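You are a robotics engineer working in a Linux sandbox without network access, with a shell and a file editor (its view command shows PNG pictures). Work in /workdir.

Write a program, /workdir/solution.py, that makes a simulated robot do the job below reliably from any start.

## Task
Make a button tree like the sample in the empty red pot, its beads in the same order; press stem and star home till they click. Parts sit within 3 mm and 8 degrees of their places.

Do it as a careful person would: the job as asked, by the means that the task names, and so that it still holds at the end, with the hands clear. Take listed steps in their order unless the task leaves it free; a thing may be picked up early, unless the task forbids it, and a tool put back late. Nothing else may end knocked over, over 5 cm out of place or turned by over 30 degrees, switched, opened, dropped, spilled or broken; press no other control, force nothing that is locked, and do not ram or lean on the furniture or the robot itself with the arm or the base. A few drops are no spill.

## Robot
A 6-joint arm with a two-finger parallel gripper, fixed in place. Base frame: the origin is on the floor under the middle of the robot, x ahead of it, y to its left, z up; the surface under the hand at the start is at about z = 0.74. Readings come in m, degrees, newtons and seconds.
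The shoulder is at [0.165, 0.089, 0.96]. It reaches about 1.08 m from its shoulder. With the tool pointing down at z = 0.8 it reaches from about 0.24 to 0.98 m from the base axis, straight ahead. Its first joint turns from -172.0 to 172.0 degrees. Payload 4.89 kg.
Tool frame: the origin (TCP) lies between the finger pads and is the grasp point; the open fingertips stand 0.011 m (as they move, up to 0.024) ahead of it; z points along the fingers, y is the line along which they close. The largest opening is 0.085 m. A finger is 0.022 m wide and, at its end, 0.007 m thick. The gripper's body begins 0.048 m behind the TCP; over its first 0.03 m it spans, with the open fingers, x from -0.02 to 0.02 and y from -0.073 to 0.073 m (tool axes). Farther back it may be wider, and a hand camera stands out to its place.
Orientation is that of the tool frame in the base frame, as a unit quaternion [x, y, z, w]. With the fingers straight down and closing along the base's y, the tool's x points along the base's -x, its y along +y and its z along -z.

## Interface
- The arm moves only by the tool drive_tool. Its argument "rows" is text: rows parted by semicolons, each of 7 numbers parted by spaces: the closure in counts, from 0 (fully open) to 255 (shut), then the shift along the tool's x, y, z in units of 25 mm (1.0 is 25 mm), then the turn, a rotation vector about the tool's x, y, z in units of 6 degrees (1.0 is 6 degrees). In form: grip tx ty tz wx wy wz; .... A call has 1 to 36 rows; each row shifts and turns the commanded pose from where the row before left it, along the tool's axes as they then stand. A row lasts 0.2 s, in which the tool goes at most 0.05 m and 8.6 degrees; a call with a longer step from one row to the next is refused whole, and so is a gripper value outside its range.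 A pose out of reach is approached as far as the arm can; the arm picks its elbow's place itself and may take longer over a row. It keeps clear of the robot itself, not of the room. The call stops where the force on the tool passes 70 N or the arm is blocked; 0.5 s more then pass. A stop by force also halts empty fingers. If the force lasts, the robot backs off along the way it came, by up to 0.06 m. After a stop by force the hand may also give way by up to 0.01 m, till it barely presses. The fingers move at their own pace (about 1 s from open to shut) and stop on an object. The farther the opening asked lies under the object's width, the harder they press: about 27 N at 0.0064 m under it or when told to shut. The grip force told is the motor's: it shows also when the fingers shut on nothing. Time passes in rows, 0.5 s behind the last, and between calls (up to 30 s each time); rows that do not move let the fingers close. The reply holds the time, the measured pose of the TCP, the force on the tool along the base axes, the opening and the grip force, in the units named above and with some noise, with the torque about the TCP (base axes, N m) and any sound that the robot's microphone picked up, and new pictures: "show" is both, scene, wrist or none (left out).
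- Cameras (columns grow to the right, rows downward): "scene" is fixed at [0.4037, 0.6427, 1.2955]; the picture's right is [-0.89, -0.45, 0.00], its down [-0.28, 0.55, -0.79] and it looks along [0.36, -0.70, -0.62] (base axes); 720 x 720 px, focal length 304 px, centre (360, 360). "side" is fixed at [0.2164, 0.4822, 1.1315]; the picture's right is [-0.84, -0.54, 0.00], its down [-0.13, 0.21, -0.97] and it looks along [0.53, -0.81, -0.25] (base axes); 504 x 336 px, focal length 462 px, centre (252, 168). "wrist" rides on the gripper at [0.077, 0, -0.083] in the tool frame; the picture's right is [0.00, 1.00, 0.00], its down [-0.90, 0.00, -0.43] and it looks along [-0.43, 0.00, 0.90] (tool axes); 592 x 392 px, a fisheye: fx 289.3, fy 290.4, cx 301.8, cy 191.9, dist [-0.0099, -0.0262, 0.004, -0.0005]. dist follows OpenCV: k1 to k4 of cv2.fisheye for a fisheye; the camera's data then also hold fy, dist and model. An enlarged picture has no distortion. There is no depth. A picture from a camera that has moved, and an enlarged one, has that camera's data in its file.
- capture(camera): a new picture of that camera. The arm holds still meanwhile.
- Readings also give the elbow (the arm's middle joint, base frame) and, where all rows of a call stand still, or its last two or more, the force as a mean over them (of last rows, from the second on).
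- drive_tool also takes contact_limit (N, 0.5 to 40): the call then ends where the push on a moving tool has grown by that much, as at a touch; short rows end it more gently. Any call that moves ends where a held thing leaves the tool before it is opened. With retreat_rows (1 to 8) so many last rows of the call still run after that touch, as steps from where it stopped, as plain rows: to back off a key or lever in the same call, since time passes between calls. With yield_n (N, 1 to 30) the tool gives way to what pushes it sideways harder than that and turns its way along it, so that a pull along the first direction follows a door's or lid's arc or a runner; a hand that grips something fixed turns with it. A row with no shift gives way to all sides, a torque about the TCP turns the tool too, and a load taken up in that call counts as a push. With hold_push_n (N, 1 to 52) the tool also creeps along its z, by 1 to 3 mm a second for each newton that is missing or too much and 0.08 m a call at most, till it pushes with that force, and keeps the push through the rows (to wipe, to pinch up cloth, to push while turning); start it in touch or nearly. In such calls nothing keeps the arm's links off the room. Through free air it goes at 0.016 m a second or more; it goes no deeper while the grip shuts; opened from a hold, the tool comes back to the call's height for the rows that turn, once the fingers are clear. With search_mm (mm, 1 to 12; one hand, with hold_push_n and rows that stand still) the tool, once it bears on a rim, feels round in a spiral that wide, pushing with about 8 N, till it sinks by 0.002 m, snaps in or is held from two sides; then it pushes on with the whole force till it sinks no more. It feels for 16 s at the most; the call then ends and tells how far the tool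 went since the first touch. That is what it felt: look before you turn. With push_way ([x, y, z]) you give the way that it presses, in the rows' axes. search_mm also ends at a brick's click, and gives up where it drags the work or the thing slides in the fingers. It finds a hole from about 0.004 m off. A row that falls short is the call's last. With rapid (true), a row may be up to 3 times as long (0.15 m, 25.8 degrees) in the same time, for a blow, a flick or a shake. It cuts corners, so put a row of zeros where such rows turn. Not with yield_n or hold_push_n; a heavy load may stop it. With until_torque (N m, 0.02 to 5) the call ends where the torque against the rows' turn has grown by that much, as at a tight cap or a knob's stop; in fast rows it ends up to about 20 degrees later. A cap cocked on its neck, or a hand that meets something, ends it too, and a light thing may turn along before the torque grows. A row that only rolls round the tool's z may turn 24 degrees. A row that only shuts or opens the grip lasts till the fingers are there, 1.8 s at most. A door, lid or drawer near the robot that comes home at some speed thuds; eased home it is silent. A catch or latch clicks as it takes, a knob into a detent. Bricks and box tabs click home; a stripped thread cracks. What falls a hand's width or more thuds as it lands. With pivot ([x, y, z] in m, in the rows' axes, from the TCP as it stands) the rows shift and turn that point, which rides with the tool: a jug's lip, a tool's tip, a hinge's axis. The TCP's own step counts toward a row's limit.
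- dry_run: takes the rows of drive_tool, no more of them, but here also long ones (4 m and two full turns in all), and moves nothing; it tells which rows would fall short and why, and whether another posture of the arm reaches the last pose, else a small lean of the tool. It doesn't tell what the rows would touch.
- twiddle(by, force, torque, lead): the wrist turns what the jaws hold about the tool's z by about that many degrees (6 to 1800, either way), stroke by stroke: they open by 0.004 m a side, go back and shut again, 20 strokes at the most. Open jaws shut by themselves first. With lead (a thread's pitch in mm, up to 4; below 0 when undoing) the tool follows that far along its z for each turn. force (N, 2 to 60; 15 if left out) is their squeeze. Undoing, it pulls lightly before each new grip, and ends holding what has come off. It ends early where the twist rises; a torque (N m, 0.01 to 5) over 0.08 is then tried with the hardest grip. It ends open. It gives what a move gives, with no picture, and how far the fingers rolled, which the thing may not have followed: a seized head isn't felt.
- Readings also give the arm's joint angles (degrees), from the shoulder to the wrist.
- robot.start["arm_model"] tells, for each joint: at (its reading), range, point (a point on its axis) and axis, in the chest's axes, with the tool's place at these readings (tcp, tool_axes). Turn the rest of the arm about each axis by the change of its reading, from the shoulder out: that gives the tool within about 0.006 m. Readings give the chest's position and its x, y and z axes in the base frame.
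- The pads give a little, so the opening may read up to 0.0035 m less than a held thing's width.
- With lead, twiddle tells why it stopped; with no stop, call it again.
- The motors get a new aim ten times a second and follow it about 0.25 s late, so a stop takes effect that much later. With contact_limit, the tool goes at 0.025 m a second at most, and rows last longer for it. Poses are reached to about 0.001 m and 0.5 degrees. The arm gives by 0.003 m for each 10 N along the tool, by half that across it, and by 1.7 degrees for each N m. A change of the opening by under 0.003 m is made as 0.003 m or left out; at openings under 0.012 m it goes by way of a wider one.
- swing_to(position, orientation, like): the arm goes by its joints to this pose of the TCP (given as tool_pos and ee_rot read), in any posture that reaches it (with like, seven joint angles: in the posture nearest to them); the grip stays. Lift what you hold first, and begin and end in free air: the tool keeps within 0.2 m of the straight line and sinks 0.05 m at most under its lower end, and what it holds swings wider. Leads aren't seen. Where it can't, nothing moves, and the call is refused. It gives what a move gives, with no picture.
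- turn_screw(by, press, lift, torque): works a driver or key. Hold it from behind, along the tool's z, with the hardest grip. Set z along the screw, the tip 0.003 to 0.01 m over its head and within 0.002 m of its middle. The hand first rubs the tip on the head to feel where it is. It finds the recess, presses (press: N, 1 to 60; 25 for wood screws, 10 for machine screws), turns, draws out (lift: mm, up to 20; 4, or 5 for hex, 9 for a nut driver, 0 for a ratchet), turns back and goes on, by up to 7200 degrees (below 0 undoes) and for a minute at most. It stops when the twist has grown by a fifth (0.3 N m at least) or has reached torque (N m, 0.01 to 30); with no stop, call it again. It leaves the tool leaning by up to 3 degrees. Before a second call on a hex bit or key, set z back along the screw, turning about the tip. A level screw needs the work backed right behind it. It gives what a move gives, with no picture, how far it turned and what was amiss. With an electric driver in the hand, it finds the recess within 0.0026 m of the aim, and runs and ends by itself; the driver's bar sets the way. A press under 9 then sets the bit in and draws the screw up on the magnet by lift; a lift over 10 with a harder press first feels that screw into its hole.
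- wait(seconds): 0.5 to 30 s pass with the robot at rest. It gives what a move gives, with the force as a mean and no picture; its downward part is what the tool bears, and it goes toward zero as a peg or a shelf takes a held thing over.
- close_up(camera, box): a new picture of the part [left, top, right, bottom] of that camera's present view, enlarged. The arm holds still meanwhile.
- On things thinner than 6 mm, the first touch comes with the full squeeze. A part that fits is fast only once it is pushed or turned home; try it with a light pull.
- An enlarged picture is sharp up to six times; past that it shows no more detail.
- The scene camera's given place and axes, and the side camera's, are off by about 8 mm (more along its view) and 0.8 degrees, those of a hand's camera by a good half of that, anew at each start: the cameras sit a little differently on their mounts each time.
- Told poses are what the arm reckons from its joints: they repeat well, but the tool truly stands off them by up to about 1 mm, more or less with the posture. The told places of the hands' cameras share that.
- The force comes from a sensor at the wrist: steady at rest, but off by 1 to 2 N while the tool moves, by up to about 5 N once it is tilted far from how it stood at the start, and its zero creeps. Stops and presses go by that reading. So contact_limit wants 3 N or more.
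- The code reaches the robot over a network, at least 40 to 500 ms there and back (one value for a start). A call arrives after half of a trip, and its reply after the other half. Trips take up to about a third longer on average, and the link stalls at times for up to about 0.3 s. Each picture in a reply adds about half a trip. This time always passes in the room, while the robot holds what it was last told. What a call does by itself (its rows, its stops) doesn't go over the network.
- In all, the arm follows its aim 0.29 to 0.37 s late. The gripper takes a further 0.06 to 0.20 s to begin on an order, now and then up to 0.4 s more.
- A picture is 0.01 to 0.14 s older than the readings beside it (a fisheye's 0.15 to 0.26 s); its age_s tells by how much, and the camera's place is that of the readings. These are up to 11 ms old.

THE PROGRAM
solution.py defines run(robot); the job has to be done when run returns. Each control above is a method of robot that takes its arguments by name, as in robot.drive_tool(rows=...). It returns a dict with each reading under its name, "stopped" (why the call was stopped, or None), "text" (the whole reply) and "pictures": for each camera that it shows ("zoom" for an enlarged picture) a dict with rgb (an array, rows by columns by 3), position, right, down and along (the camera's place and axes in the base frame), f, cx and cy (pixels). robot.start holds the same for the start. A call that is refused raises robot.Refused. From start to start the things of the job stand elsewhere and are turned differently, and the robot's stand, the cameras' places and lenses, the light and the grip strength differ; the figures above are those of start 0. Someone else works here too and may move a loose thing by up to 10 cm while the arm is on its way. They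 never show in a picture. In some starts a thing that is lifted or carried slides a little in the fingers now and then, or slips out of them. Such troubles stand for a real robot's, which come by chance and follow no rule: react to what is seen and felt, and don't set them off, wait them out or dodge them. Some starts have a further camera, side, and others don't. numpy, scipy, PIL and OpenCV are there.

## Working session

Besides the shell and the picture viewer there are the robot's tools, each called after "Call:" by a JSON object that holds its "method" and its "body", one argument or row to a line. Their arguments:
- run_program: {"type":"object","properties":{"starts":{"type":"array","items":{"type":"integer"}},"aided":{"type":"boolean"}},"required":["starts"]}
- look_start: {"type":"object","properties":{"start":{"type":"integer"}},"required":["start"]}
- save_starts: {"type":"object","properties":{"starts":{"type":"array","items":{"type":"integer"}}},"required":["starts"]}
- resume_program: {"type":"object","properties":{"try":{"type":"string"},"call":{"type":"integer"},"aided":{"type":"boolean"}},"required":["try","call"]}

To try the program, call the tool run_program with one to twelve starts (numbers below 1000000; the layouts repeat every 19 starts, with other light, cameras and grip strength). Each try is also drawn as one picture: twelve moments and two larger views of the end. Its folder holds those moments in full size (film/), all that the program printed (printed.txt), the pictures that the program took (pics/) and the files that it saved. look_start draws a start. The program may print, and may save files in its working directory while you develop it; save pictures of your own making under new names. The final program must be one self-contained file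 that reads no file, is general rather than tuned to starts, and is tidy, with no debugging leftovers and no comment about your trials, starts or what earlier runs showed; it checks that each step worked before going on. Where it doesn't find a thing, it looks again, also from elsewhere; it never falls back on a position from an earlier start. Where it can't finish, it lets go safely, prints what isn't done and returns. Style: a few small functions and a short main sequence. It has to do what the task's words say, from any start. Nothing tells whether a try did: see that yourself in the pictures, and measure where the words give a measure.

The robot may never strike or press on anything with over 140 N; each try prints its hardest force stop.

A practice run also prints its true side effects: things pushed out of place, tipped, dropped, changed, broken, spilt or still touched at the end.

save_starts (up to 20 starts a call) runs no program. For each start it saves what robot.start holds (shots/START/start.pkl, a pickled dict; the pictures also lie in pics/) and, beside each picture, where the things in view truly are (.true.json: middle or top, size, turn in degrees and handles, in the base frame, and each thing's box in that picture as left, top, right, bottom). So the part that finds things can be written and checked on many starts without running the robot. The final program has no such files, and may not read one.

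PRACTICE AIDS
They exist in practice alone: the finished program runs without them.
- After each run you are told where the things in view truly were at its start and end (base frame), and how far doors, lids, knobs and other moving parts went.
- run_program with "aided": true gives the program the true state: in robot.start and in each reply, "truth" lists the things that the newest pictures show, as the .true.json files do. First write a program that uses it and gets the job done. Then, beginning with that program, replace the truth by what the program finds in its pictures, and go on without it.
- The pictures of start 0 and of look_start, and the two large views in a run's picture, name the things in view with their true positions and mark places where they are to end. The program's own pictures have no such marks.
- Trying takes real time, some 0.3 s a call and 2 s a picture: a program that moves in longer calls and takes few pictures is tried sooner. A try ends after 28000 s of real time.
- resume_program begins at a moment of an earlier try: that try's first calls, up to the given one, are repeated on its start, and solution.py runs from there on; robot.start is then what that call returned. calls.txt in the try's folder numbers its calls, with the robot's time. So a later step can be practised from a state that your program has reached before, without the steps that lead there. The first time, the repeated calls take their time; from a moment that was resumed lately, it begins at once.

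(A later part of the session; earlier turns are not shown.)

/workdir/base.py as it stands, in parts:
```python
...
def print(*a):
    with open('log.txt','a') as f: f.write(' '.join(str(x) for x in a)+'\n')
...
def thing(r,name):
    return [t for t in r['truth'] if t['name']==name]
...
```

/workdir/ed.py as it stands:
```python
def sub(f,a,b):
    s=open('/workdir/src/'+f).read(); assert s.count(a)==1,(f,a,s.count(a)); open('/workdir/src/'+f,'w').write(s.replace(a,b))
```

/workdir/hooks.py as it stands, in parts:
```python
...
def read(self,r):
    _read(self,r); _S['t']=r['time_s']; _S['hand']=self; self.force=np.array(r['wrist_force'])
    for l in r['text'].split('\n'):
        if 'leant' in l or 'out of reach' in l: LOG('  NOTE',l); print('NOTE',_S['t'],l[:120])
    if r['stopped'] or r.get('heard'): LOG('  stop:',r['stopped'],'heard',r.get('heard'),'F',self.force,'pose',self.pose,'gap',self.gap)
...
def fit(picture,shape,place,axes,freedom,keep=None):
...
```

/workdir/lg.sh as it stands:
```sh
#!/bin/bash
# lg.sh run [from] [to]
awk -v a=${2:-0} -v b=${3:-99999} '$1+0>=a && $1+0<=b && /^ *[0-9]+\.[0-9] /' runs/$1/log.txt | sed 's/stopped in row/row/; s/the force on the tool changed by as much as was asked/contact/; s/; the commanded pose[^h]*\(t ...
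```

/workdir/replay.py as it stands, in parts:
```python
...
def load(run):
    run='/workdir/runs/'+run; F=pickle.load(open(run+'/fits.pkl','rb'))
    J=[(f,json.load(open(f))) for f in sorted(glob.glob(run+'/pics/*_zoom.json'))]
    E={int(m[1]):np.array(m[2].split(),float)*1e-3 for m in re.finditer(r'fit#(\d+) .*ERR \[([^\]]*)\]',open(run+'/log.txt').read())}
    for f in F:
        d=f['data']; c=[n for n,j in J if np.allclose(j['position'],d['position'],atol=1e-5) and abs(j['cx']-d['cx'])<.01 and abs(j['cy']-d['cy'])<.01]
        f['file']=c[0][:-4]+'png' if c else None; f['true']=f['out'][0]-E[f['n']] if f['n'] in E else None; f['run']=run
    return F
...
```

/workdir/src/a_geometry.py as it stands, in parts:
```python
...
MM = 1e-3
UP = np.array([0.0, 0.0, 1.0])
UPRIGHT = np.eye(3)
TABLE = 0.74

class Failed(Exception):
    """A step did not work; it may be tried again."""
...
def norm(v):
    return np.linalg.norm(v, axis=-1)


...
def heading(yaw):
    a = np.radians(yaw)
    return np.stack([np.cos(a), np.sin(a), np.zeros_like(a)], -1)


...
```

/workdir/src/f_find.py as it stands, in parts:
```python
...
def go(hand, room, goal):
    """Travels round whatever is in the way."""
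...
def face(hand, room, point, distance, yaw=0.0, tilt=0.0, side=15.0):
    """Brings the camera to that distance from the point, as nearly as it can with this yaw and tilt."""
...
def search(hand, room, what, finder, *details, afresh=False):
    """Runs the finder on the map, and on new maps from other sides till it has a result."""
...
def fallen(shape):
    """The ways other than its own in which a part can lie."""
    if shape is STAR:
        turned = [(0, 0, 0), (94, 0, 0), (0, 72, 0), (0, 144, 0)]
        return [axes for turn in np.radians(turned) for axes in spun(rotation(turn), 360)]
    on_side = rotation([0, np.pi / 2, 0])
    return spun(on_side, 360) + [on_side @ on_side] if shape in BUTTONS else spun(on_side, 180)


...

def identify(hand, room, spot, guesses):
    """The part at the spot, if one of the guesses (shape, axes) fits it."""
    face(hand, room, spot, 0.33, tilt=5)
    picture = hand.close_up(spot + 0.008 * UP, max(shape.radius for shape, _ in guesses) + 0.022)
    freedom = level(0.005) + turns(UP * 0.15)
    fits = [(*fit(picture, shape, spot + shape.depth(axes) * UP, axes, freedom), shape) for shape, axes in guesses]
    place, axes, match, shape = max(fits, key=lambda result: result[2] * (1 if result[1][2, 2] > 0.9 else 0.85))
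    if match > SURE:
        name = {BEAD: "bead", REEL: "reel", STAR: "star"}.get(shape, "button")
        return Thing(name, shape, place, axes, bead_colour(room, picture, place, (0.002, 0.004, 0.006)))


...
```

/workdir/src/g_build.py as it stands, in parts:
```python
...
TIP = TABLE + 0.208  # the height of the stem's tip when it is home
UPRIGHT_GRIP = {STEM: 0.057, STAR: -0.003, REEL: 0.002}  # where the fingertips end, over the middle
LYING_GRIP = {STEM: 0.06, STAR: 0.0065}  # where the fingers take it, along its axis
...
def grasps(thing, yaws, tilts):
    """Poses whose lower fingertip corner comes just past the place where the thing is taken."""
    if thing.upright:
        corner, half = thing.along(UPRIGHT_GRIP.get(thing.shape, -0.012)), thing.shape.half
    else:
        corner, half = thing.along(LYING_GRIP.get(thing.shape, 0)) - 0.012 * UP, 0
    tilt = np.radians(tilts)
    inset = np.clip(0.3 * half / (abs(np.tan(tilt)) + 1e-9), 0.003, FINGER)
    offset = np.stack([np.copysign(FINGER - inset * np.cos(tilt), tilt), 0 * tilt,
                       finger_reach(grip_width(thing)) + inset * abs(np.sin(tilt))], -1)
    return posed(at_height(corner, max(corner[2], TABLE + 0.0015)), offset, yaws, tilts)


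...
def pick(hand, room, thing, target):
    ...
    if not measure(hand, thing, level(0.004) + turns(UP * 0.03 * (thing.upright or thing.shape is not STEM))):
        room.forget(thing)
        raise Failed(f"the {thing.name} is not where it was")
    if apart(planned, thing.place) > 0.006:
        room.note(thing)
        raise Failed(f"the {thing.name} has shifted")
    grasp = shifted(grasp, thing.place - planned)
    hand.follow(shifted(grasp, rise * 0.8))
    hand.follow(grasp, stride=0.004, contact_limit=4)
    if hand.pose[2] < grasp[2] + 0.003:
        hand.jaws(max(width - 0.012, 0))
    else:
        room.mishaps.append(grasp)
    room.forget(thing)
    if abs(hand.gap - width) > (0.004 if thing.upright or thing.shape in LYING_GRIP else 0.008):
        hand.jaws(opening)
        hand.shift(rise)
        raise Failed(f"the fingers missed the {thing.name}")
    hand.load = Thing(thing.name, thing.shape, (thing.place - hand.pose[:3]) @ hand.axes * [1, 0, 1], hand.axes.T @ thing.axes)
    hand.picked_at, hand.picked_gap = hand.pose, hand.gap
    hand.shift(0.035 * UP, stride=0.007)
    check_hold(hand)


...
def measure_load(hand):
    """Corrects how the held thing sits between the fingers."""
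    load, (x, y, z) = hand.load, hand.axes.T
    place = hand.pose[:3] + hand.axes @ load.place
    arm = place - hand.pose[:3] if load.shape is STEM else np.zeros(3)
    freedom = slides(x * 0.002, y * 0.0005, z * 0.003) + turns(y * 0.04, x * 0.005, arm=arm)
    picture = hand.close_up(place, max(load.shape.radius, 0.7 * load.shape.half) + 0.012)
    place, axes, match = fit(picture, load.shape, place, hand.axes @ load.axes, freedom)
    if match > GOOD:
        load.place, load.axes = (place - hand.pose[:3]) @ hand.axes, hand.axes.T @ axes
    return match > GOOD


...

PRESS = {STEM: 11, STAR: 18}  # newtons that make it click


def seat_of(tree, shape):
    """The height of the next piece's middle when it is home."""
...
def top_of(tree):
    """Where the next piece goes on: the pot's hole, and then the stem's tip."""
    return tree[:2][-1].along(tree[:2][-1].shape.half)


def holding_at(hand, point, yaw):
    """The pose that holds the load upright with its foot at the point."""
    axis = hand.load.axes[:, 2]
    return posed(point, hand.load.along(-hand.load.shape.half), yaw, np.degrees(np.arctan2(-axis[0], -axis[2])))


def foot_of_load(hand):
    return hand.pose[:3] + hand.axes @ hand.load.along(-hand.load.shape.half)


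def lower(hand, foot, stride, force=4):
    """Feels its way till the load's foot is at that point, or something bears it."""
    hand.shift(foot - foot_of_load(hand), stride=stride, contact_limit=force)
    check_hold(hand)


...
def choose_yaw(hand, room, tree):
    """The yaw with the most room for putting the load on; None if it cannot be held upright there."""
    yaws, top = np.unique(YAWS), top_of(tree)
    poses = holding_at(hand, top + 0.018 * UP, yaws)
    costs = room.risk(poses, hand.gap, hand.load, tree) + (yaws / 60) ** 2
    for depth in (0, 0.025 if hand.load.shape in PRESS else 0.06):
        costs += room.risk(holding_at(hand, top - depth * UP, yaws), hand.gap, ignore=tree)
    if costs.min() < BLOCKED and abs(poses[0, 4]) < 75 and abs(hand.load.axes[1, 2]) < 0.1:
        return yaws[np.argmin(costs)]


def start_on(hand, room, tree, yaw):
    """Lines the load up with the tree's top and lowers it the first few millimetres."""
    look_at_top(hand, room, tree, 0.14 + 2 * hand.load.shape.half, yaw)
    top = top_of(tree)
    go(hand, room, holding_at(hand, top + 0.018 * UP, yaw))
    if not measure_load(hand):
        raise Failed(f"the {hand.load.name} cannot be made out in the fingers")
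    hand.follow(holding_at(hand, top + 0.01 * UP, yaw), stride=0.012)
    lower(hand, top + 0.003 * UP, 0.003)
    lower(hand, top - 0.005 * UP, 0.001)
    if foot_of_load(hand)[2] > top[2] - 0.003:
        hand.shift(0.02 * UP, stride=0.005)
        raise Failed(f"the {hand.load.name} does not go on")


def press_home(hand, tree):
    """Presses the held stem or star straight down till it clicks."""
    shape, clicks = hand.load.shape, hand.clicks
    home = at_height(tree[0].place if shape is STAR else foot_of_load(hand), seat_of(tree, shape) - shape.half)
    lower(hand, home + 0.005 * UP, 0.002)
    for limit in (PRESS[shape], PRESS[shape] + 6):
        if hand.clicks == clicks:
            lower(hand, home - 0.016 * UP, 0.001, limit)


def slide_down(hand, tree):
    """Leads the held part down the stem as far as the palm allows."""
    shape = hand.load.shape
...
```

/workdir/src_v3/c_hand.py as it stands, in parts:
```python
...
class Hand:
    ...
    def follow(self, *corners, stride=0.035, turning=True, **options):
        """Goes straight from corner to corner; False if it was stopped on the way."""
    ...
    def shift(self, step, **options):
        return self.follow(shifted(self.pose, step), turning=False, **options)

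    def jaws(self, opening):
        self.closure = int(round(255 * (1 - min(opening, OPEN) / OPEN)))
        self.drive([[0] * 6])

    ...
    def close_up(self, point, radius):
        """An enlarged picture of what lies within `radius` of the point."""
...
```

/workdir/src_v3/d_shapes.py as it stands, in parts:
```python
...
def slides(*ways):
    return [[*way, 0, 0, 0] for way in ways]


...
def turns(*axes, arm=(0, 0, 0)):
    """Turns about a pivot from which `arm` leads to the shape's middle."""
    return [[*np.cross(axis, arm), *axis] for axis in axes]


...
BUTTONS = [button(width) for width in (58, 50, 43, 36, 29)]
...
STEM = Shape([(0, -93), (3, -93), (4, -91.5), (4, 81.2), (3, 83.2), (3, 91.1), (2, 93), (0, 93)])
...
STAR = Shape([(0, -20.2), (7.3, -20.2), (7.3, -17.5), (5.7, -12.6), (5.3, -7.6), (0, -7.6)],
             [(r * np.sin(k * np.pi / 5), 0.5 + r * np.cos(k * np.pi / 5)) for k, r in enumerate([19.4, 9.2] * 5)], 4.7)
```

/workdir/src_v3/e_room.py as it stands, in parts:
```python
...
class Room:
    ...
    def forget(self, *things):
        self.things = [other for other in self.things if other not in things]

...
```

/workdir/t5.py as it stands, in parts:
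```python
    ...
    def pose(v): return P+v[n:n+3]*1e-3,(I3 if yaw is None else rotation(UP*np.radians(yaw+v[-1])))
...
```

View /workdir/v/m.png

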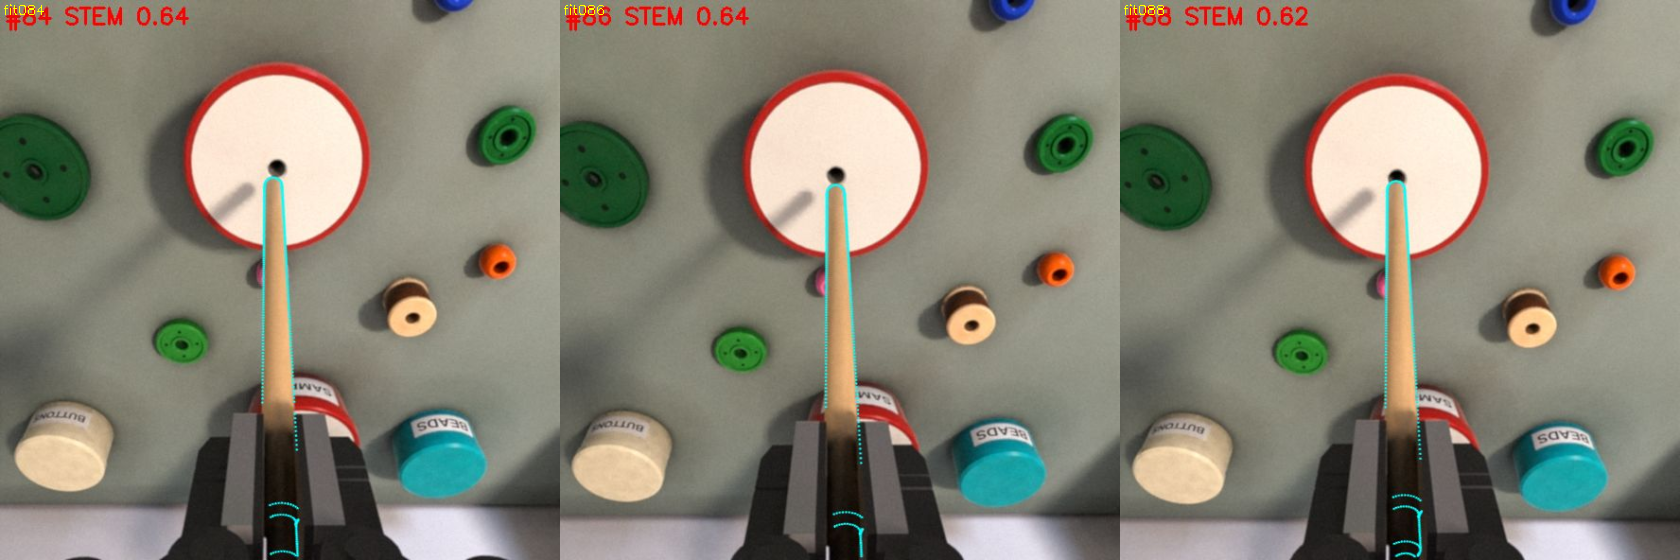

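```bash
cd /workdir && ./lg.sh 028_start1 | grep -B14 -A3 -m1 "fingers missed" | cut -c1-150; echo; ./lg.sh 028_start11 | grep -B10 -A3 -m1 "fingers missed"| cut -c1-150;  ./lg.sh 028_start11 | grep "stop" | tail -5; echo; ./lg.sh 028_start9 | grep -B8 -m1 "no room"| cut -c1-150; grep -h INJECT runs/028*/log.txt | wc -l
```

```text
 356.4 fit#127 B50 m=0.68 at [ 0.9198 -0.2112 0.765 ] moved [2.3 1.3 0. ] ax [24.1 52. ] ERR [-0.2 1.8 0. ] tilt 90
 356.4 fit#128 B50 m=0.68 at [ 0.9198 -0.2112 0.765 ] moved [2.3 1.3 0. ] ax [24.1 52. ] ERR [-0.2 1.8 0. ] tilt 90
 356.4 fit#129 B50 m=0.11 at [ 0.9367 -0.2196 0.765 ] moved [19.2 -7.1 0. ] ax [-15.3 55.2] ERR [16.7 -6.6 0. ] tilt 90
 356.4 fit#130 B50 m=0.07 at [ 0.9214 -0.2052 0.765 ] moved [3.9 7.3 0. ] ax [-54. 19.] ERR [1.4 7.8 0. ] tilt 90
 356.4 fit#131 B50 m=0.06 at [ 0.9213 -0.2081 0.765 ] moved [3.8 4.4 0. ] ax [-57.2 2.4] ERR [1.3 4.9 0. ] tilt 90
 356.4 fit#132 B50 m=0.20 at [ 0.9164 -0.2196 0.765 ] moved [-1.1 -7.1 0. ] ax [-42.2 -38.8] ERR [-3.6 -6.6 0. ] tilt 90
 356.4 fit#133 B50 m=0.64 at [ 0.9198 -0.2112 0.765 ] moved [2.3 1.3 0. ] ax [-24. -52.] ERR [-0.2 1.8 0. ] tilt 90
 356.4 fit#134 B50 m=0.66 at [ 0.9199 -0.2112 0.765 ] moved [2.4 1.3 0. ] ax [-24. -52.] ERR [-0.1 1.8 0. ] tilt 90
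 356.4 fit#135 B50 m=0.13 at [ 0.9363 -0.2181 0.765 ] moved [18.8 -5.6 0. ] ax [ 20.4 -53.5] ERR [16.3 -5.1 0. ] tilt 90
 356.4 fit#136 B50 m=0.07 at [ 0.9218 -0.2056 0.765 ] moved [4.3 6.9 0. ] ax [ 53.9 -19.5] ERR [1.8 7.4 0. ] tilt 90
 356.4 fit#137 B50 m=0.13 at [ 0.9266 -0.2052 0.7445] moved [9.1 7.3 0. ] ax [0. 0.] ERR [ 6.6 7.8 -20.5] tilt 90
 356.4 -> button [0.26 0.46 0.28] [0.42 0.91 0. ]
 362.6 go [ 0.9214 -0.2127 0.8162 -44.8325 15. ] call 161
 366.5 fit#138 B50 m=0.49 at [ 0.9198 -0.2113 0.765 ] moved [-0. -0.1 0. ] ax [24.1 52. ] ERR [-0.2 1.7 0. ] tilt 90
 376.0 !!! pick Failed: the fingers missed the button
 376.0 sits_on ('button', ([ 0.9198, -0.2113, 0.765 ])) -44.479222139845085 call 168
 376.0 go [ 0.7136 -0.1489 0.9565 -40. 25. ] call 168
 381.1 fit#139 B50 m=0.15 at [ 0.7288 -0.163 0.8365] moved [-3. 1.2 -5. ] ax [0. 0.] ERR [-3.2 3. 20.5] tilt 0

 951.1 fit#267 B29 m=0.66 at [ 0.8973 -0.3657 0.7545] moved [-0.2 1.8 0. ] ax [-54.8 -16.8] ERR [ 0.3 1.3 -0.5] tilt 90
 951.1 fit#268 B29 m=0.66 at [ 0.8974 -0.3657 0.7545] moved [-0.1 1.8 0. ] ax [-54.7 -16.9] ERR [ 0.4 1.3 -0.5] tilt 90
 951.1 fit#269 B29 m=0.21 at [ 0.8926 -0.3681 0.7545] moved [-4.9 -0.6 0. ] ax [-30.3 -48.6] ERR [-4.4 -1.1 -0.5] tilt 90
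 951.1 fit#270 B29 m=0.16 at [ 0.8825 -0.3723 0.7545] moved [-15. -4.8 0. ] ax [ 8.4 -56.7] ERR [-14.5 -5.3 -0.5] tilt 90
 951.1 fit#271 B29 m=0.18 at [ 0.8821 -0.372 0.7545] moved [-15.4 -4.5 0. ] ax [ 16.7 -54.8] ERR [-14.9 -5. -0.5] tilt 90
 951.1 fit#272 B29 m=0.22 at [ 0.9027 -0.3689 0.7545] moved [ 5.2 -1.4 0. ] ax [56.5 -9.3] ERR [ 5.7 -1.9 -0.5] tilt 90
 951.1 fit#273 B29 m=0.18 at [ 0.8922 -0.3673 0.7445] moved [-5.3 0.2 0. ] ax [ 0. -0.] ERR [ -4.8 -0.3 -10.5] tilt 90
 951.1 -> button [0.19 0.53 0.28] [-0.96 -0.29 0. ]
 956.6 go [ 0.8928 -0.357 0.8078 -62.9175 40. ] call 415
 960.3 fit#274 B29 m=0.69 at [ 0.8969 -0.365 0.7545] moved [-0.4 0.8 0. ] ax [-54.7 -17.2] ERR [-0.1 2. -0.5] tilt 90
 970.3 !!! pick Failed: the fingers missed the button
 970.3 sits_on ('button', ([ 0.8969, -0.365 , 0.7545])) -62.7853437347452 call 422
 970.3 go [ 0.6297 -0.0173 1.0315 -60. 25. ] call 422
 975.8 fit#275 B29 m=0.13 at [ 0.6405 -0.0352 0.9107] moved [-1.1 2.6 -5.8] ax [0. 0.] ERR [-0.5 3.8 19.7] tilt 0
 304.7 stop: None heard thud, thud F [ 0.4 0.3 -0.2] pose [ 0.6417 -0.0368 1.0224 0.0005 0.2292] gap 0.0313
 385.1 stop: row 20: contact heard None F [-2.1 -1.6 -1.5] pose [ 0.6315 -0.0219 0.8406 -60.1087 64.914 ] gap 0.0191
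 419.6 stop: None heard thud F [-0.3 -0.8 -1.1] pose [ 0.6041 -0.094 1.0053 -50.8916 14.1303] gap 0.0615
 630.8 stop: row 20: contact heard None F [-2.7 -1.6 0.3] pose [ 0.731 -0.1399 0.7716 -119.9908 50.035 ] gap 0.0424
 797.8 stop: None heard thud F [ 0.6 -0.3 0.1] pose [ 0.6677 -0.0368 1.0203 0.0843 9.9841] gap 0.0309

 224.8 go [ 0.7982 -0.4668 1.0606 -30. 20. ] call 93
 227.8 fit#94 STEM m=0.10 at [ 0.8205 -0.4794 0.839 ] moved [0.3 0.2 0. ] ax [0. 0.] ERR [ 395.5 -239.4 95. ] tilt 90
 227.8 find_fallen_stem call 95
 227.8 go [ 0.5079 -0.285 1.0039 0. -15. ] call 95
 233.5 fit#95 STEM m=0.67 at [ 0.4235 -0.242 0.7451] moved [-31.5 43. 1.1] ax [ 35.3 -45.2] ERR [-1.5 -2. 1.1] tilt 90
 233.5 fit#96 STEM m=0.79 at [ 0.4232 -0.2417 0.7447] moved [-31.8 43.3 0.7] ax [-35.2 45.2] ERR [-1.8 -1.7 0.7] tilt 90
 233.5 go [ 0.4232 -0.3489 0.9548 90. 25. ] call 97
 239.1 fit#97 STEM m=0.80 at [ 0.4235 -0.2418 0.7435] moved [ 0.4 -0.2 -1.2] ax [-35.2 45.2] ERR [-1.5 -1.8 -0.5] tilt 90
 241.1 !!! pick Failed: the arm has no room to take the stem
16
```

```bash
cd /workdir && cat > /tmp/sl.py <<'EOF'
import re,os,sys,numpy as np
for run in sorted(os.listdir('/workdir/runs')):
    f=f'/workdir/runs/{run}/log.txt'
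    if not os.path.exists(f) or run[:3]<'010': continue
    L=open(f).read().split('\n'); ev=[]; n=0
    if any('INJECT' in l for l in L): continue
    for i,l in enumerate(L):
        m=re.search(r'fit#\d+ (\w+) m=([\d.]+) at \[([^\]]*)\] moved \[([^\]]*)\] ax \[([^\]]*)\]',l)
        if m:
            p=np.array(m[3].split(),float); d=np.array(m[4].split(),float); a=np.array(m[5].split(),float)
            inhand=(p[2]>0.96 and 'sits_on' not in L[i-2]) or (m[1]=='STEM' and 0.88<p[2]<0.92)
            if inhand:
                n+=1
                if np.linalg.norm(d)>2.8 or abs(a).max()>3: ev.append('%s@%s%s%s'%(m[1],l.split()[0],d.tolist(),a.tolist() if abs(a).max()>3 else ''))
        if 'held thing left' in l: ev.append('OUT@'+l.split()[0]+' gap'+l.split('gap')[-1])
    if n: print(run,n,' '.join(ev))
EOF
python3 /tmp/sl.py
```

```text
010_start0 6 OUT@293.8 gap 0.0456 OUT@499.2 gap 0.0283
011_start1 11 
011_start2 26 
012_start1 14 
012_start3 13 
012_start4 13 
013_start5 9 OUT@1031.6 gap 0.0311
017_start10 2 OUT@349.1 gap 0.0457 OUT@692.5 gap 0.0461
017_start11 13 
017_start12 13 
017_start13 6 BEAD@448.2[-2.5, -0.3, 2.3]
017_start9 13 B36@533.2[-0.5, -0.4, 4.2] BEAD@571.6[-1.5, -1.3, 4.4] STAR@692.7[-2.1, -0.9, -3.8]
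021_start10 14 STAR@810.7[-0.8, -0.8, -5.2]
021_start13 6 BEAD@397.7[-3.1, -0.6, 2.2]
021_start14 13 STAR@810.4[-0.8, -1.3, -2.6]
021_start15 13 OUT@308.5 gap 0.0455 OUT@483.1 gap 0.0313
021_start16 13 
022_start0 13 B29@671.6[-0.0, 1.0, 2.9] STAR@761.1[0.8, 0.9, -4.6]
022_start13 13 
022_start17 13 
022_start2 13 
022_start5 13 OUT@627.4 gap 0.0167
027_start11 13 
027_start118 13 
027_start121 13 
027_start134 13 
027_start158 13 BEAD@456.0[0.2, 1.1, 2.7]
027_start18 13 
027_start3 13 
027_start8 13 STEM@196.9[1.3, -0.5, -2.6]
028_start7 3 STEM@214.2[0.2, 0.1, -4.0]
```

```bash
cd /workdir && for a in "017_start9 533.2" "017_start9 571.6" "017_start9 692.7" "021_start10 810.7" "021_start13 397.7" "021_start14 810.4" "022_start0 671.6" "022_start0 761.1" "027_start158 456.0"; do set -- $a; echo $1 $(./lg.sh $1 $2 $2 | grep fit); done; ./lg.sh 021_start15 275 309 | cut -c1-140; ./lg.sh 022_start5 611 640 | cut -c1-140; grep -n "" runs/022_start5/calls.txt | sed -n 253,259p | cut -c1-220
```

```text
017_start9 533.2 fit#110 B36 m=0.76 at [ 0.4807 -0.1384 0.9749] moved [-0.5 -0.4 4.2] ax [-0. -0.1] ERR [-1.3 -1.4 -0.1] tilt 0
017_start9 571.6 fit#114 BEAD m=0.73 at [ 0.478 -0.1396 0.9791] moved [-1.5 -1.3 4.4] ax [0.7 0.7] ERR [-2. -1.6 1.1] tilt 0
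017_start9 692.7 fit#126 STAR m=0.59 at [ 0.4792 -0.1376 0.9831] moved [-2.1 -0.9 -3.8] ax [1.7 0.9] ERR [ 0.2 -1.6 -1.9] tilt 0
021_start10 810.7 fit#143 STAR m=0.61 at [ 0.8383 -0.209 0.9805] moved [-0.8 -0.8 -5.2] ax [0.1 0.2] ERR [-0.7 0. -0.5] tilt 0
021_start13 397.7 fit#102 BEAD m=0.64 at [ 0.744 -0.1583 0.9765] moved [-3.1 -0.6 2.2] ax [ 1. -0.1] ERR [-4. -0.3 1.5] tilt 0
021_start14 810.4 fit#144 STAR m=0.62 at [ 0.6208 -0.0965 0.9836] moved [-0.8 -1.3 -2.6] ax [-0.4 -0.5] ERR [-0.2 -1.5 0.6] tilt 0
022_start0 671.6 fit#119 B29 m=0.72 at [ 0.4599 -0.2691 0.9737] moved [-0. 1. 2.9] ax [ 0.1 -0.1] ERR [ 0.9 0.9 -1.3] tilt 0
022_start0 761.1 fit#127 STAR m=0.58 at [ 0.4598 -0.2683 0.9816] moved [ 0.8 0.9 -4.6] ax [ 0.2 -0.1] ERR [0.8 0.7 0.6] tilt 0
027_start158 456.0 fit#104 BEAD m=0.66 at [ 0.691 -0.1652 0.977 ] moved [0.2 1.1 2.7] ax [0.3 0.1] ERR [-0. 0.8 1. ] tilt 0
 277.7 fit#81 B58 m=0.49 at [0.7384 0.0048 0.7445] moved [-0.2 -0.4 0. ] ax [0. 0.] ERR [-1.6 -0.2 -0.5] tilt 0
 288.3 put_on ('button', ([0.7384, 0.0048, 0.7445])) call 104
 288.3 start_on 0.0 call 104
 288.3 go [ 0.575 -0.1352 1.0147 0. 10. ] call 104
 292.5 fit#82 STEM m=0.59 at [ 0.5498 -0.1352 0.855 ] moved [-0.2 -0.7 0. ] ax [-0.3 -0.4] ERR [-1.2 -0.2 0. ] tilt 0
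 292.5 go [ 0.5497 -0.1358 0.9875 0. 0.0793] call 106
 296.0 fit#83 B58 m=0.77 at [ 0.5509 -0.1361 0.9696] moved [ 0.6 -0.4 -1.6] ax [0.1 0.3] ERR [-0.1 -0.1 -1.4] tilt 0
 298.7 lower [ 0.5493 -0.1359 0.951 ] 0.003 call 109
 300.9 -> foot off [ 0.5 0.2 -0.4] F [-0.6 0.4 0.4]
 300.9 lower [ 0.5493 -0.1359 0.943 ] 0.001 call 110
 304.1 -> foot off [-0.6 -0.1 1. ] F [-0.3 -0.2 0.5]
 304.1 lower [ 0.55 -0.1346 0.8799] 0.003 call 111
 308.5 stop: row 19: the held thing left the tool heard None F [-0.6 0.2 0.3] pose [ 0.5502 -0.1334 0.9136 0.1146 0. ] gap 0.0455
 308.5 !!! lower Failed: the button slipped out
 308.5 !!! put_on Failed: the button slipped out
 308.5 sits_on ('button', ([0.7384, 0.0048, 0.7445])) call 112
 308.5 go [ 0.5168 -0.1346 0.929 0. 30. ] call 112
 611.7 fit#116 BEAD m=0.51 at [ 0.8036 -0.1384 0.9034] moved [-0.7 -0.9 -0.6] ax [0. 0.] ERR [-0.4 2.6 0.4] tilt 0
 611.7 add ('button', ([ 0.6902, -0.4816, 0.7445])) call 251
 613.5 go [ 0.6902 -0.4816 0.8053 0. 0. ] call 252
 618.5 fit#117 B29 m=0.82 at [ 0.6903 -0.4814 0.7445] moved [0.1 0.2 0. ] ax [0. 0.] ERR [0.3 1.6 0.5] tilt 0
 627.4 stop: row 8: the held thing left the tool heard None F [-0.3 0. 0.1] pose [ 0.6902 -0.4816 0.7996 0. -0.2292] gap 0.0167
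 627.4 !!! pick Failed: the button slipped out
 627.4 sits_on ('button', ([ 0.6903, -0.4814, 0.7445])) call 258
 627.4 go [ 0.7806 -0.1375 1.0315 0. 25. ] call 258
 632.8 fit#118 B29 m=0.18 at [ 0.8013 -0.1387 0.9101] moved [-3. -1.3 -6.4] ax [0. 0.] ERR [-1.7 1.3 19.1] tilt 0
 632.8 -> NOT ON
 632.8 find_again ('button', ([ 0.6903, -0.4814, 0.7445])) call 260
 632.8 survey call 260
 632.8 go [ 0.5 0. 1.18 0. 15. ] call 260
 637.5 go [ 0.4647 -0.0643 1.1231 0. -10. ] call 262
253:253 618.5 s drive_tool
254:254 618.7 s close_up
255:255 620.7 s drive_tool
256:256 624.0 s drive_tool
257:257 625.4 s drive_tool
258:258 627.4 s drive_tool
259:259 632.8 s drive_tool
```

```bash
cd /workdir && cat > /tmp/e.py <<'EOF'
import sys,re; sys.path.insert(0,'/workdir')
from ed import sub
g='g_build.py'
sub(g,'max(corner[2], TABLE + 0.0015)','max(corner[2], TABLE)')
sub(g,'REEL: 0.002}','REEL: -0.002}')
sub(g,'''    hand.follow(grasp, stride=0.004, contact_limit=4)
    if hand.pose[2] < grasp[2] + 0.003:
        hand.jaws(max(width - 0.012, 0))
    else:
        room.mishaps.append(grasp)
    room.forget(thing)
    if abs(hand.gap - width) > (0.004 if thing.upright or thing.shape in LYING_GRIP else 0.008):
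        hand.jaws(opening)''','''    hand.follow(grasp, stride=0.004, contact_limit=4)
    askew = abs(hand.axes[:, 1] @ thing.axes[:, 2]) > 0.1
    if hand.pose[2] < grasp[2] + 0.003:
        hand.jaws(0 if askew else max(width - 0.012, 0))
    room.forget(thing)
    if not 0.004 < hand.gap < opening - 0.004 or not askew and abs(hand.gap - width) > 0.004:
        room.mishaps.append(grasp)
        hand.jaws(opening)''')
sub(g,'''    arm = place - hand.pose[:3] if load.shape is STEM else np.zeros(3)
    freedom = slides(x * 0.002, y * 0.0005, z * 0.003) + turns(y * 0.04, x * 0.005, arm=arm)
    picture = hand.close_up(place, max(load.shape.radius, 0.7 * load.shape.half) + 0.012)
    place, axes, match = fit(picture, load.shape, place, hand.axes @ load.axes, freedom)
''','''    if load.shape is STEM:  # seen nearly end on, it does not show how far it stands out
        freedom = slides(x * 0.001, y * 0.0005) + turns(y * 0.04, x * 0.005, arm=place - hand.pose[:3])
    else:
        freedom = slides(x * 0.002, y * 0.0005, z * 0.003) + turns(y * 0.04, x * 0.005)
    picture = hand.close_up(place, max(load.shape.radius, 0.7 * load.shape.half) + 0.012)
    sides = [UPRIGHT, FLIPPED] if load.shape in BUTTONS else [UPRIGHT]
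    place, axes, match = max((fit(picture, load.shape, place, hand.axes @ load.axes @ side, freedom) for side in sides),
                             key=plausibility)
''')
sub('a_geometry.py','UPRIGHT = np.eye(3)\n','UPRIGHT, FLIPPED = np.eye(3), np.diag([-1.0, 1.0, -1.0])\n')
sub('f_find.py','[on_side @ on_side]','[FLIPPED]')
sub('f_find.py','max(fits, key=lambda result: result[2] * (1 if result[1][2, 2] > 0.9 else 0.85))','max(fits, key=plausibility)')
sub('f_find.py','''def identify(''','''def plausibility(result):
    """A fit's match, with a handicap unless it is upright: a button's plain back also fits its face."""
    _, axes, match, *_ = result
    return match if axes[2, 2] > 0.9 else 0.85 * match


def identify(''')
sub(g,'''    """Lines the load up with the tree's top and lowers it the first few millimetres."""''','''    """Lines the load up with the tree's top and feels it on, a few millimetres deep."""''')
sub(g,'''    top = top_of(tree)
    go(hand, room, holding_at(hand, top + 0.018 * UP, yaw))
    if not measure_load(hand):
        raise Failed(f"the {hand.load.name} cannot be made out in the fingers")
    hand.follow(holding_at(hand, top + 0.01 * UP, yaw), stride=0.012)
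    lower(hand, top + 0.003 * UP, 0.003)
    lower(hand, top - 0.005 * UP, 0.001)
    if foot_of_load(hand)[2] > top[2] - 0.003:
        hand.shift(0.02 * UP, stride=0.005)
        raise Failed(f"the {hand.load.name} does not go on")
''','''    top, depth = top_of(tree), 0.005 if hand.load.shape is STAR else 0.012
    go(hand, room, holding_at(hand, top + HOVER, yaw))
    if not measure_load(hand) or (hand.axes @ hand.load.axes)[2, 2] < 0.9:
        raise Failed(f"the {hand.load.name} does not sit as expected in the fingers")
    hand.follow(holding_at(hand, top + 0.01 * UP, yaw), stride=0.012)
    for offset in FEEL_ROUND @ heading(yaw + np.array([0, 90])):
        lower(hand, top + offset + 0.003 * UP, 0.003)
        lower(hand, top + offset - depth * UP, 0.001)
        if foot_of_load(hand)[2] < top[2] - depth + 0.002:
            return
        hand.shift((top[2] + 0.01 - foot_of_load(hand)[2]) * UP, stride=0.004)
    raise Failed(f"the {hand.load.name} does not go on")
''')
sub(g,'holding_at(hand, top + 0.018 * UP, yaws)','holding_at(hand, top + HOVER, yaws)')
sub(g,'''PRESS = {STEM: 11, STAR: 18}  # newtons that make it click
''','''PRESS = {STEM: 11, STAR: 18}  # newtons that make it click
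HOVER = 0.025 * UP
FEEL_ROUND = MM * np.array([(0, 0), (2.5, 0), (-2.5, 0), (0, 2.5), (0, -2.5), (5, 0), (-5, 0)])  # ahead and aside
''')
sub(g,'''            lower(hand, home - 0.016 * UP, 0.001, limit)
''','''            lower(hand, home - 0.016 * UP, 0.001, limit)
    if hand.clicks == clicks and foot_of_load(hand)[2] > home[2] + 0.003:
        hand.shift(0.035 * UP, stride=0.004)
        raise Failed(f"the {hand.load.name} does not go home")
''')
EOF
python3 /tmp/e.py; ./mk.sh hooks.py
```

```text
1329 solution.py
```

Call:
{"method": "run_program", "body": {
  "starts": [7,0,5,10,15,24],
  "aided": true
}}

```text
start 7: the program ran to its end; ended at 769 s after 314 calls; force stops 0; side effects: none; picture: runs/029_start7/film.png
truly, at the start (base frame, m): empty tree pot middle [0.801, -0.179, 0.763], turned -87.0 degrees; trunk reel middle [0.904, -0.092, 0.753], turned -116.0 degrees; largest tree button middle [0.816, -0.313, 0.745], turned 6.0 degrees; barrel bead middle [0.748, -0.017, 0.748], turned -111.0 degrees; large tree button middle [0.658, -0.222, 0.745], turned -179.0 degrees; barrel bead middle [0.576, -0.12, 0.748], turned 43.0 degrees; medium tree button middle [0.544, -0.306, 0.745], turned 86.0 degrees; barrel bead middle [0.732, -0.098, 0.748], turned 147.0 degrees; small tree button middle [0.939, -0.245, 0.744], turned 2.0 degrees; barrel bead middle [0.873, -0.041, 0.748], turned 79.0 degrees; smallest tree button middle [0.799, -0.056, 0.744], turned 89.0 degrees; barrel bead middle [0.881, -0.181, 0.748], turned -80.0 degrees; tree stem middle [0.762, -0.424, 0.839], turned -116.0 degrees; tree star middle [0.716, -0.4, 0.786], turned -116.0 degrees
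truly, at the end (base frame, m): empty tree pot middle [0.801, -0.179, 0.763], turned -87.0 degrees; trunk reel middle [0.8, -0.179, 0.799], turned -130.0 degrees; largest tree button middle [0.8, -0.179, 0.816], turned 9.0 degrees; barrel bead middle [0.8, -0.179, 0.829], turned -114.0 degrees; large tree button middle [0.8, -0.179, 0.841], turned -180.0 degrees; barrel bead middle [0.8, -0.179, 0.853], turned 60.0 degrees; medium tree button middle [0.801, -0.179, 0.866], turned 86.0 degrees; barrel bead middle [0.8, -0.179, 0.878], turned 135.0 degrees; small tree button middle [0.8, -0.179, 0.891], turned -28.0 degrees; barrel bead middle [0.8, -0.179, 0.903], turned 91.0 degrees; smallest tree button middle [0.801, -0.178, 0.916], turned 89.0 degrees; barrel bead middle [0.801, -0.178, 0.928], turned -40.0 degrees; tree stem middle [0.801, -0.179, 0.855], turned -46.0 degrees; tree star middle [0.801, -0.178, 0.958], turned -180.0 degrees
The tree is done.

start 0: the program ran to its end; ended at 928 s after 363 calls; force stops 0; side effects: none; picture: runs/029_start0/film.png
truly, at the start (base frame, m): empty tree pot middle [0.458, -0.27, 0.763], turned -95.0 degrees; trunk reel middle [0.918, -0.099, 0.753], turned 71.0 degrees; largest tree button middle [0.811, -0.508, 0.745], turned -101.0 degrees; barrel bead middle [0.763, -0.288, 0.748], turned -88.0 degrees; large tree button middle [0.565, -0.267, 0.745], turned 176.0 degrees; barrel bead middle [0.855, -0.1, 0.748], turned 87.0 degrees; medium tree button middle [0.799, -0.412, 0.745], turned -127.0 degrees; barrel bead middle [0.8, -0.225, 0.748], turned 86.0 degrees; small tree button middle [0.593, -0.438, 0.744], turned -26.0 degrees; barrel bead middle [0.678, -0.302, 0.748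], turned 147.0 degrees; smallest tree button middle [0.871, -0.379, 0.744], turned -79.0 degrees; barrel bead middle [0.908, -0.168, 0.748], turned 126.0 degrees; tree stem middle [0.721, -0.377, 0.839], turned -54.0 degrees; tree star middle [0.678, -0.408, 0.786], turned -54.0 degrees; stem holder middle [0.699, -0.392, 0.757], turned -54.0 degrees
truly, at the end (base frame, m): empty tree pot middle [0.458, -0.27, 0.763], turned -95.0 degrees; trunk reel middle [0.458, -0.27, 0.799], turned 74.0 degrees; largest tree button middle [0.458, -0.27, 0.816], turned -37.0 degrees; barrel bead middle [0.459, -0.271, 0.829], turned -106.0 degrees; large tree button middle [0.458, -0.27, 0.841], turned 136.0 degrees; barrel bead middle [0.459, -0.27, 0.853], turned 53.0 degrees; medium tree button middle [0.459, -0.271, 0.866], turned -127.0 degrees; barrel bead middle [0.459, -0.27, 0.878], turned 83.0 degrees; small tree button middle [0.459, -0.27, 0.891], turned -25.0 degrees; barrel bead middle [0.459, -0.27, 0.903], turned 146.0 degrees; smallest tree button middle [0.459, -0.27, 0.916], turned -79.0 degrees; barrel bead middle [0.459, -0.27, 0.928], turned 159.0 degrees; tree stem middle [0.458, -0.27, 0.855], turned -51.0 degrees; tree star middle [0.459, -0.27, 0.958], turned 0.0 degrees
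Once more: the stem does not go on.
Once more: the bead is not where it was.
The tree is done.

start 5: the program ran to its end; ended at 833 s after 342 calls; force stops 0; side effects: none; picture: runs/029_start5/film.png
truly, at the start (base frame, m): empty tree pot middle [0.804, -0.139, 0.763], turned -11.0 degrees; trunk reel middle [0.602, -0.156, 0.753], turned 129.0 degrees; largest tree button middle [0.46, -0.359, 0.745], turned 19.0 degrees; barrel bead middle [0.527, -0.102, 0.748], turned -7.0 degrees; large tree button middle [0.56, -0.322, 0.745], turned -170.0 degrees; barrel bead middle [0.647, -0.533, 0.748], turned -120.0 degrees; medium tree button middle [0.71, -0.27, 0.745], turned -125.0 degrees; barrel bead middle [0.796, -0.323, 0.748], turned -36.0 degrees; small tree button middle [0.369, -0.343, 0.744], turned -71.0 degrees; barrel bead middle [0.514, -0.198, 0.748], turned -52.0 degrees; smallest tree button middle [0.69, -0.483, 0.744], turned -92.0 degrees; barrel bead middle [0.63, -0.322, 0.748], turned -132.0 degrees; tree stem middle [0.816, -0.445, 0.839], turned -107.0 degrees; tree star middle [0.766, -0.429, 0.786], turned -107.0 degrees; long spacer middle [0.55, 0.147, 0.762], turned -90.0 degrees; short spacer middle [0.55, 0.206, 0.748], turned -90.0 degrees
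truly, at the end (base frame, m): empty tree pot middle [0.804, -0.139, 0.763], turned -11.0 degrees; trunk reel middle [0.804, -0.139, 0.799], turned 125.0 degrees; largest tree button middle [0.804, -0.139, 0.816], turned 22.0 degrees; barrel bead middle [0.804, -0.139, 0.829], turned 6.0 degrees; large tree button middle [0.805, -0.14, 0.841], turned -173.0 degrees; barrel bead middle [0.805, -0.139, 0.853], turned -64.0 degrees; medium tree button middle [0.805, -0.14, 0.866], turned -128.0 degrees; barrel bead middle [0.805, -0.139, 0.878], turned -39.0 degrees; small tree button middle [0.805, -0.14, 0.891], turned -71.0 degrees; barrel bead middle [0.805, -0.139, 0.903], turned -53.0 degrees; smallest tree button middle [0.805, -0.139, 0.916], turned -60.0 degrees; barrel bead middle [0.805, -0.14, 0.928], turned -134.0 degrees; tree stem middle [0.804, -0.139, 0.855], turned -108.0 degrees; tree star middle [0.805, -0.139, 0.958], turned -180.0 degrees; long spacer middle [0.55, 0.147, 0.762], turned -90.0 degrees; large turntable middle [0.61, 0.018, 0.757], turned -65.0 degrees
Once more: the button slipped out.
The tree is done.

start 10: the program ran to its end; ended at 272 s after 103 calls; force stops 0; side effects: none; picture: runs/029_start10/film.png
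truly, at the start (base frame, m): empty tree pot middle [0.839, -0.208, 0.763], turned 5.0 degrees; trunk reel middle [0.807, -0.079, 0.753], turned -35.0 degrees; largest tree button middle [0.737, -0.278, 0.745], turned -107.0 degrees; barrel bead middle [0.521, -0.147, 0.748], turned 155.0 degrees; large tree button middle [0.622, -0.273, 0.745], turned 73.0 degrees; barrel bead middle [0.76, -0.011, 0.748], turned -108.0 degrees; medium tree button middle [0.659, -0.045, 0.745], turned -172.0 degrees; barrel bead middle [0.675, -0.121, 0.748], turned 152.0 degrees; small tree button middle [0.596, -0.389, 0.744], turned 158.0 degrees; barrel bead middle [0.564, -0.205, 0.748], turned -58.0 degrees; smallest tree button middle [0.962, -0.409, 0.744], turned -96.0 degrees; barrel bead middle [0.965, -0.108, 0.748], turned -44.0 degrees; tree stem middle [0.749, -0.4, 0.839], turned -86.0 degrees; tree star middle [0.698, -0.403, 0.786], turned -86.0 degrees; large turntable middle [0.71, 0.118, 0.757], turned -65.0 degrees; stem holder middle [0.724, -0.402, 0.757], turned -86.0 degrees
truly, at the end (base frame, m): empty tree pot middle [0.839, -0.208, 0.763], turned 5.0 degrees; trunk reel middle [0.807, -0.079, 0.753], turned -35.0 degrees; largest tree button middle [0.737, -0.278, 0.745], turned -107.0 degrees; barrel bead middle [0.521, -0.147, 0.748], turned 155.0 degrees; large tree button middle [0.622, -0.273, 0.745], turned 73.0 degrees; barrel bead middle [0.76, -0.011, 0.748], turned -108.0 degrees; medium tree button middle [0.659, -0.045, 0.745], turned -172.0 degrees; barrel bead middle [0.675, -0.121, 0.748], turned 152.0 degrees; small tree button middle [0.596, -0.389, 0.744], turned 158.0 degrees; barrel bead middle [0.564, -0.205, 0.748], turned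 -58.0 degrees; smallest tree button middle [0.962, -0.409, 0.744], turned -96.0 degrees; barrel bead middle [0.965, -0.108, 0.748], turned -44.0 degrees; tree stem middle [0.749, -0.4, 0.839], turned -86.0 degrees; tree star middle [0.698, -0.403, 0.786], turned -86.0 degrees
The tree is not done, as a part cannot be found. 0 of its 13 pieces are on.

start 15: the program ran to its end; ended at 947 s after 366 calls; force stops 0; side effects: none; picture: runs/029_start15/film.png
truly, at the start (base frame, m): empty tree pot middle [0.551, -0.135, 0.763], turned 0.0 degrees; trunk reel middle [0.754, -0.192, 0.753], turned -162.0 degrees; largest tree button middle [0.74, 0.005, 0.745], turned -138.0 degrees; barrel bead middle [0.48, -0.009, 0.748], turned -20.0 degrees; large tree button middle [0.497, -0.257, 0.745], turned 174.0 degrees; barrel bead middle [0.443, -0.107, 0.748], turned -13.0 degrees; medium tree button middle [0.854, -0.051, 0.745], turned 165.0 degrees; barrel bead middle [0.587, 0.035, 0.748], turned -138.0 degrees; small tree button middle [0.403, -0.256, 0.744], turned 43.0 degrees; barrel bead middle [0.744, 0.08, 0.748], turned -121.0 degrees; smallest tree button middle [0.82, -0.177, 0.744], turned -6.0 degrees; barrel bead middle [0.867, 0.007, 0.748], turned -55.0 degrees; tree stem middle [0.696, -0.391, 0.839], turned -106.0 degrees; tree star middle [0.646, -0.377, 0.786], turned -106.0 degrees
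truly, at the end (base frame, m): empty tree pot middle [0.551, -0.135, 0.763], turned 0.0 degrees; trunk reel middle [0.551, -0.135, 0.799], turned -152.0 degrees; largest tree button middle [0.551, -0.134, 0.816], turned -157.0 degrees; barrel bead middle [0.551, -0.134, 0.829], turned -19.0 degrees; large tree button middle [0.551, -0.134, 0.841], turned 172.0 degrees; barrel bead middle [0.551, -0.134, 0.853], turned 28.0 degrees; medium tree button middle [0.551, -0.135, 0.866], turned 135.0 degrees; barrel bead middle [0.551, -0.135, 0.878], turned -165.0 degrees; small tree button middle [0.551, -0.134, 0.891], turned 40.0 degrees; barrel bead middle [0.552, -0.134, 0.903], turned -172.0 degrees; smallest tree button middle [0.551, -0.135, 0.916], turned -5.0 degrees; barrel bead middle [0.551, -0.135, 0.928], turned -63.0 degrees; tree stem middle [0.551, -0.135, 0.855], turned -21.0 degrees; tree star middle [0.552, -0.135, 0.958], turned 0.0 degrees
Once more: the stem does not go on.
Once more: the stem does not go on.
The tree is done.

start 24: the program ran to its end; ended at 1094 s after 387 calls; force stops 0; side effects: none; picture: runs/029_start24/film.png
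truly, at the start (base frame, m): empty tree pot middle [0.804, -0.139, 0.763], turned -11.0 degrees; trunk reel middle [0.602, -0.156, 0.753], turned 129.0 degrees; largest tree button middle [0.46, -0.359, 0.745], turned 19.0 degrees; barrel bead middle [0.527, -0.102, 0.748], turned -7.0 degrees; large tree button middle [0.56, -0.322, 0.745], turned -170.0 degrees; barrel bead middle [0.647, -0.533, 0.748], turned -120.0 degrees; medium tree button middle [0.71, -0.27, 0.745], turned -125.0 degrees; barrel bead middle [0.796, -0.323, 0.748], turned -36.0 degrees; small tree button middle [0.369, -0.343, 0.744], turned -71.0 degrees; barrel bead middle [0.514, -0.198, 0.748], turned -52.0 degrees; smallest tree button middle [0.69, -0.483, 0.744], turned -92.0 degrees; barrel bead middle [0.63, -0.322, 0.748], turned -132.0 degrees; tree stem middle [0.816, -0.445, 0.839], turned -107.0 degrees; tree star middle [0.766, -0.429, 0.786], turned -107.0 degrees; large turntable middle [0.61, 0.018, 0.757], turned -65.0 degrees; small turntable middle [0.767, 0.031, 0.754], turned -130.0 degrees
truly, at the end (base frame, m): empty tree pot middle [0.804, -0.139, 0.763], turned -11.0 degrees; trunk reel middle [0.804, -0.139, 0.799], turned 127.0 degrees; largest tree button middle [0.804, -0.139, 0.816], turned 21.0 degrees; barrel bead middle [0.804, -0.139, 0.829], turned -1.0 degrees; large tree button middle [0.804, -0.14, 0.841], turned -172.0 degrees; barrel bead middle [0.804, -0.14, 0.853], turned -64.0 degrees; medium tree button middle [0.804, -0.139, 0.866], turned -126.0 degrees; barrel bead middle [0.804, -0.139, 0.878], turned -39.0 degrees; small tree button middle [0.804, -0.14, 0.891], turned -79.0 degrees; barrel bead middle [0.804, -0.14, 0.903],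 turned -74.0 degrees; smallest tree button middle [0.804, -0.139, 0.916], turned -91.0 degrees; barrel bead middle [0.803, -0.14, 0.928], turned -132.0 degrees; tree stem middle [0.804, -0.14, 0.855], turned -107.0 degrees; tree star middle [1.028, -0.051, 0.761], turned -155.0 degrees; long spacer middle [0.55, 0.147, 0.762], turned -90.0 degrees; large turntable middle [0.61, 0.018, 0.757], turned -65.0 degrees
Once more: the star slipped out.
Once more: the arm has no room to take the star.
Once more: the arm has no room to take the star.
Once more: the arm has no room to take the star.
Once more: the arm has no room to take the star.
Once more: the arm has no room to take the star.
Once more: the arm has no room to take the star.
Once more: the arm has no room to take the star.
Once more: the arm has no room to take the star.
Once more: the arm has no room to take the star.
Once more: the arm has no room to take the star.
Once more: the arm has no room to take the star.
Once more: the arm has no room to take the star.
Once more: the arm has no room to take the star.
Once more: the arm has no room to take the star.
Once more: the arm has no room to take the star.
Once more: the arm has no room to take the star.
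Once more: the arm has no room to take the star.
Once more: the arm has no room to take the star.
The tree is not done, as the star could not be put on. 12 of its 13 pieces are on.
```

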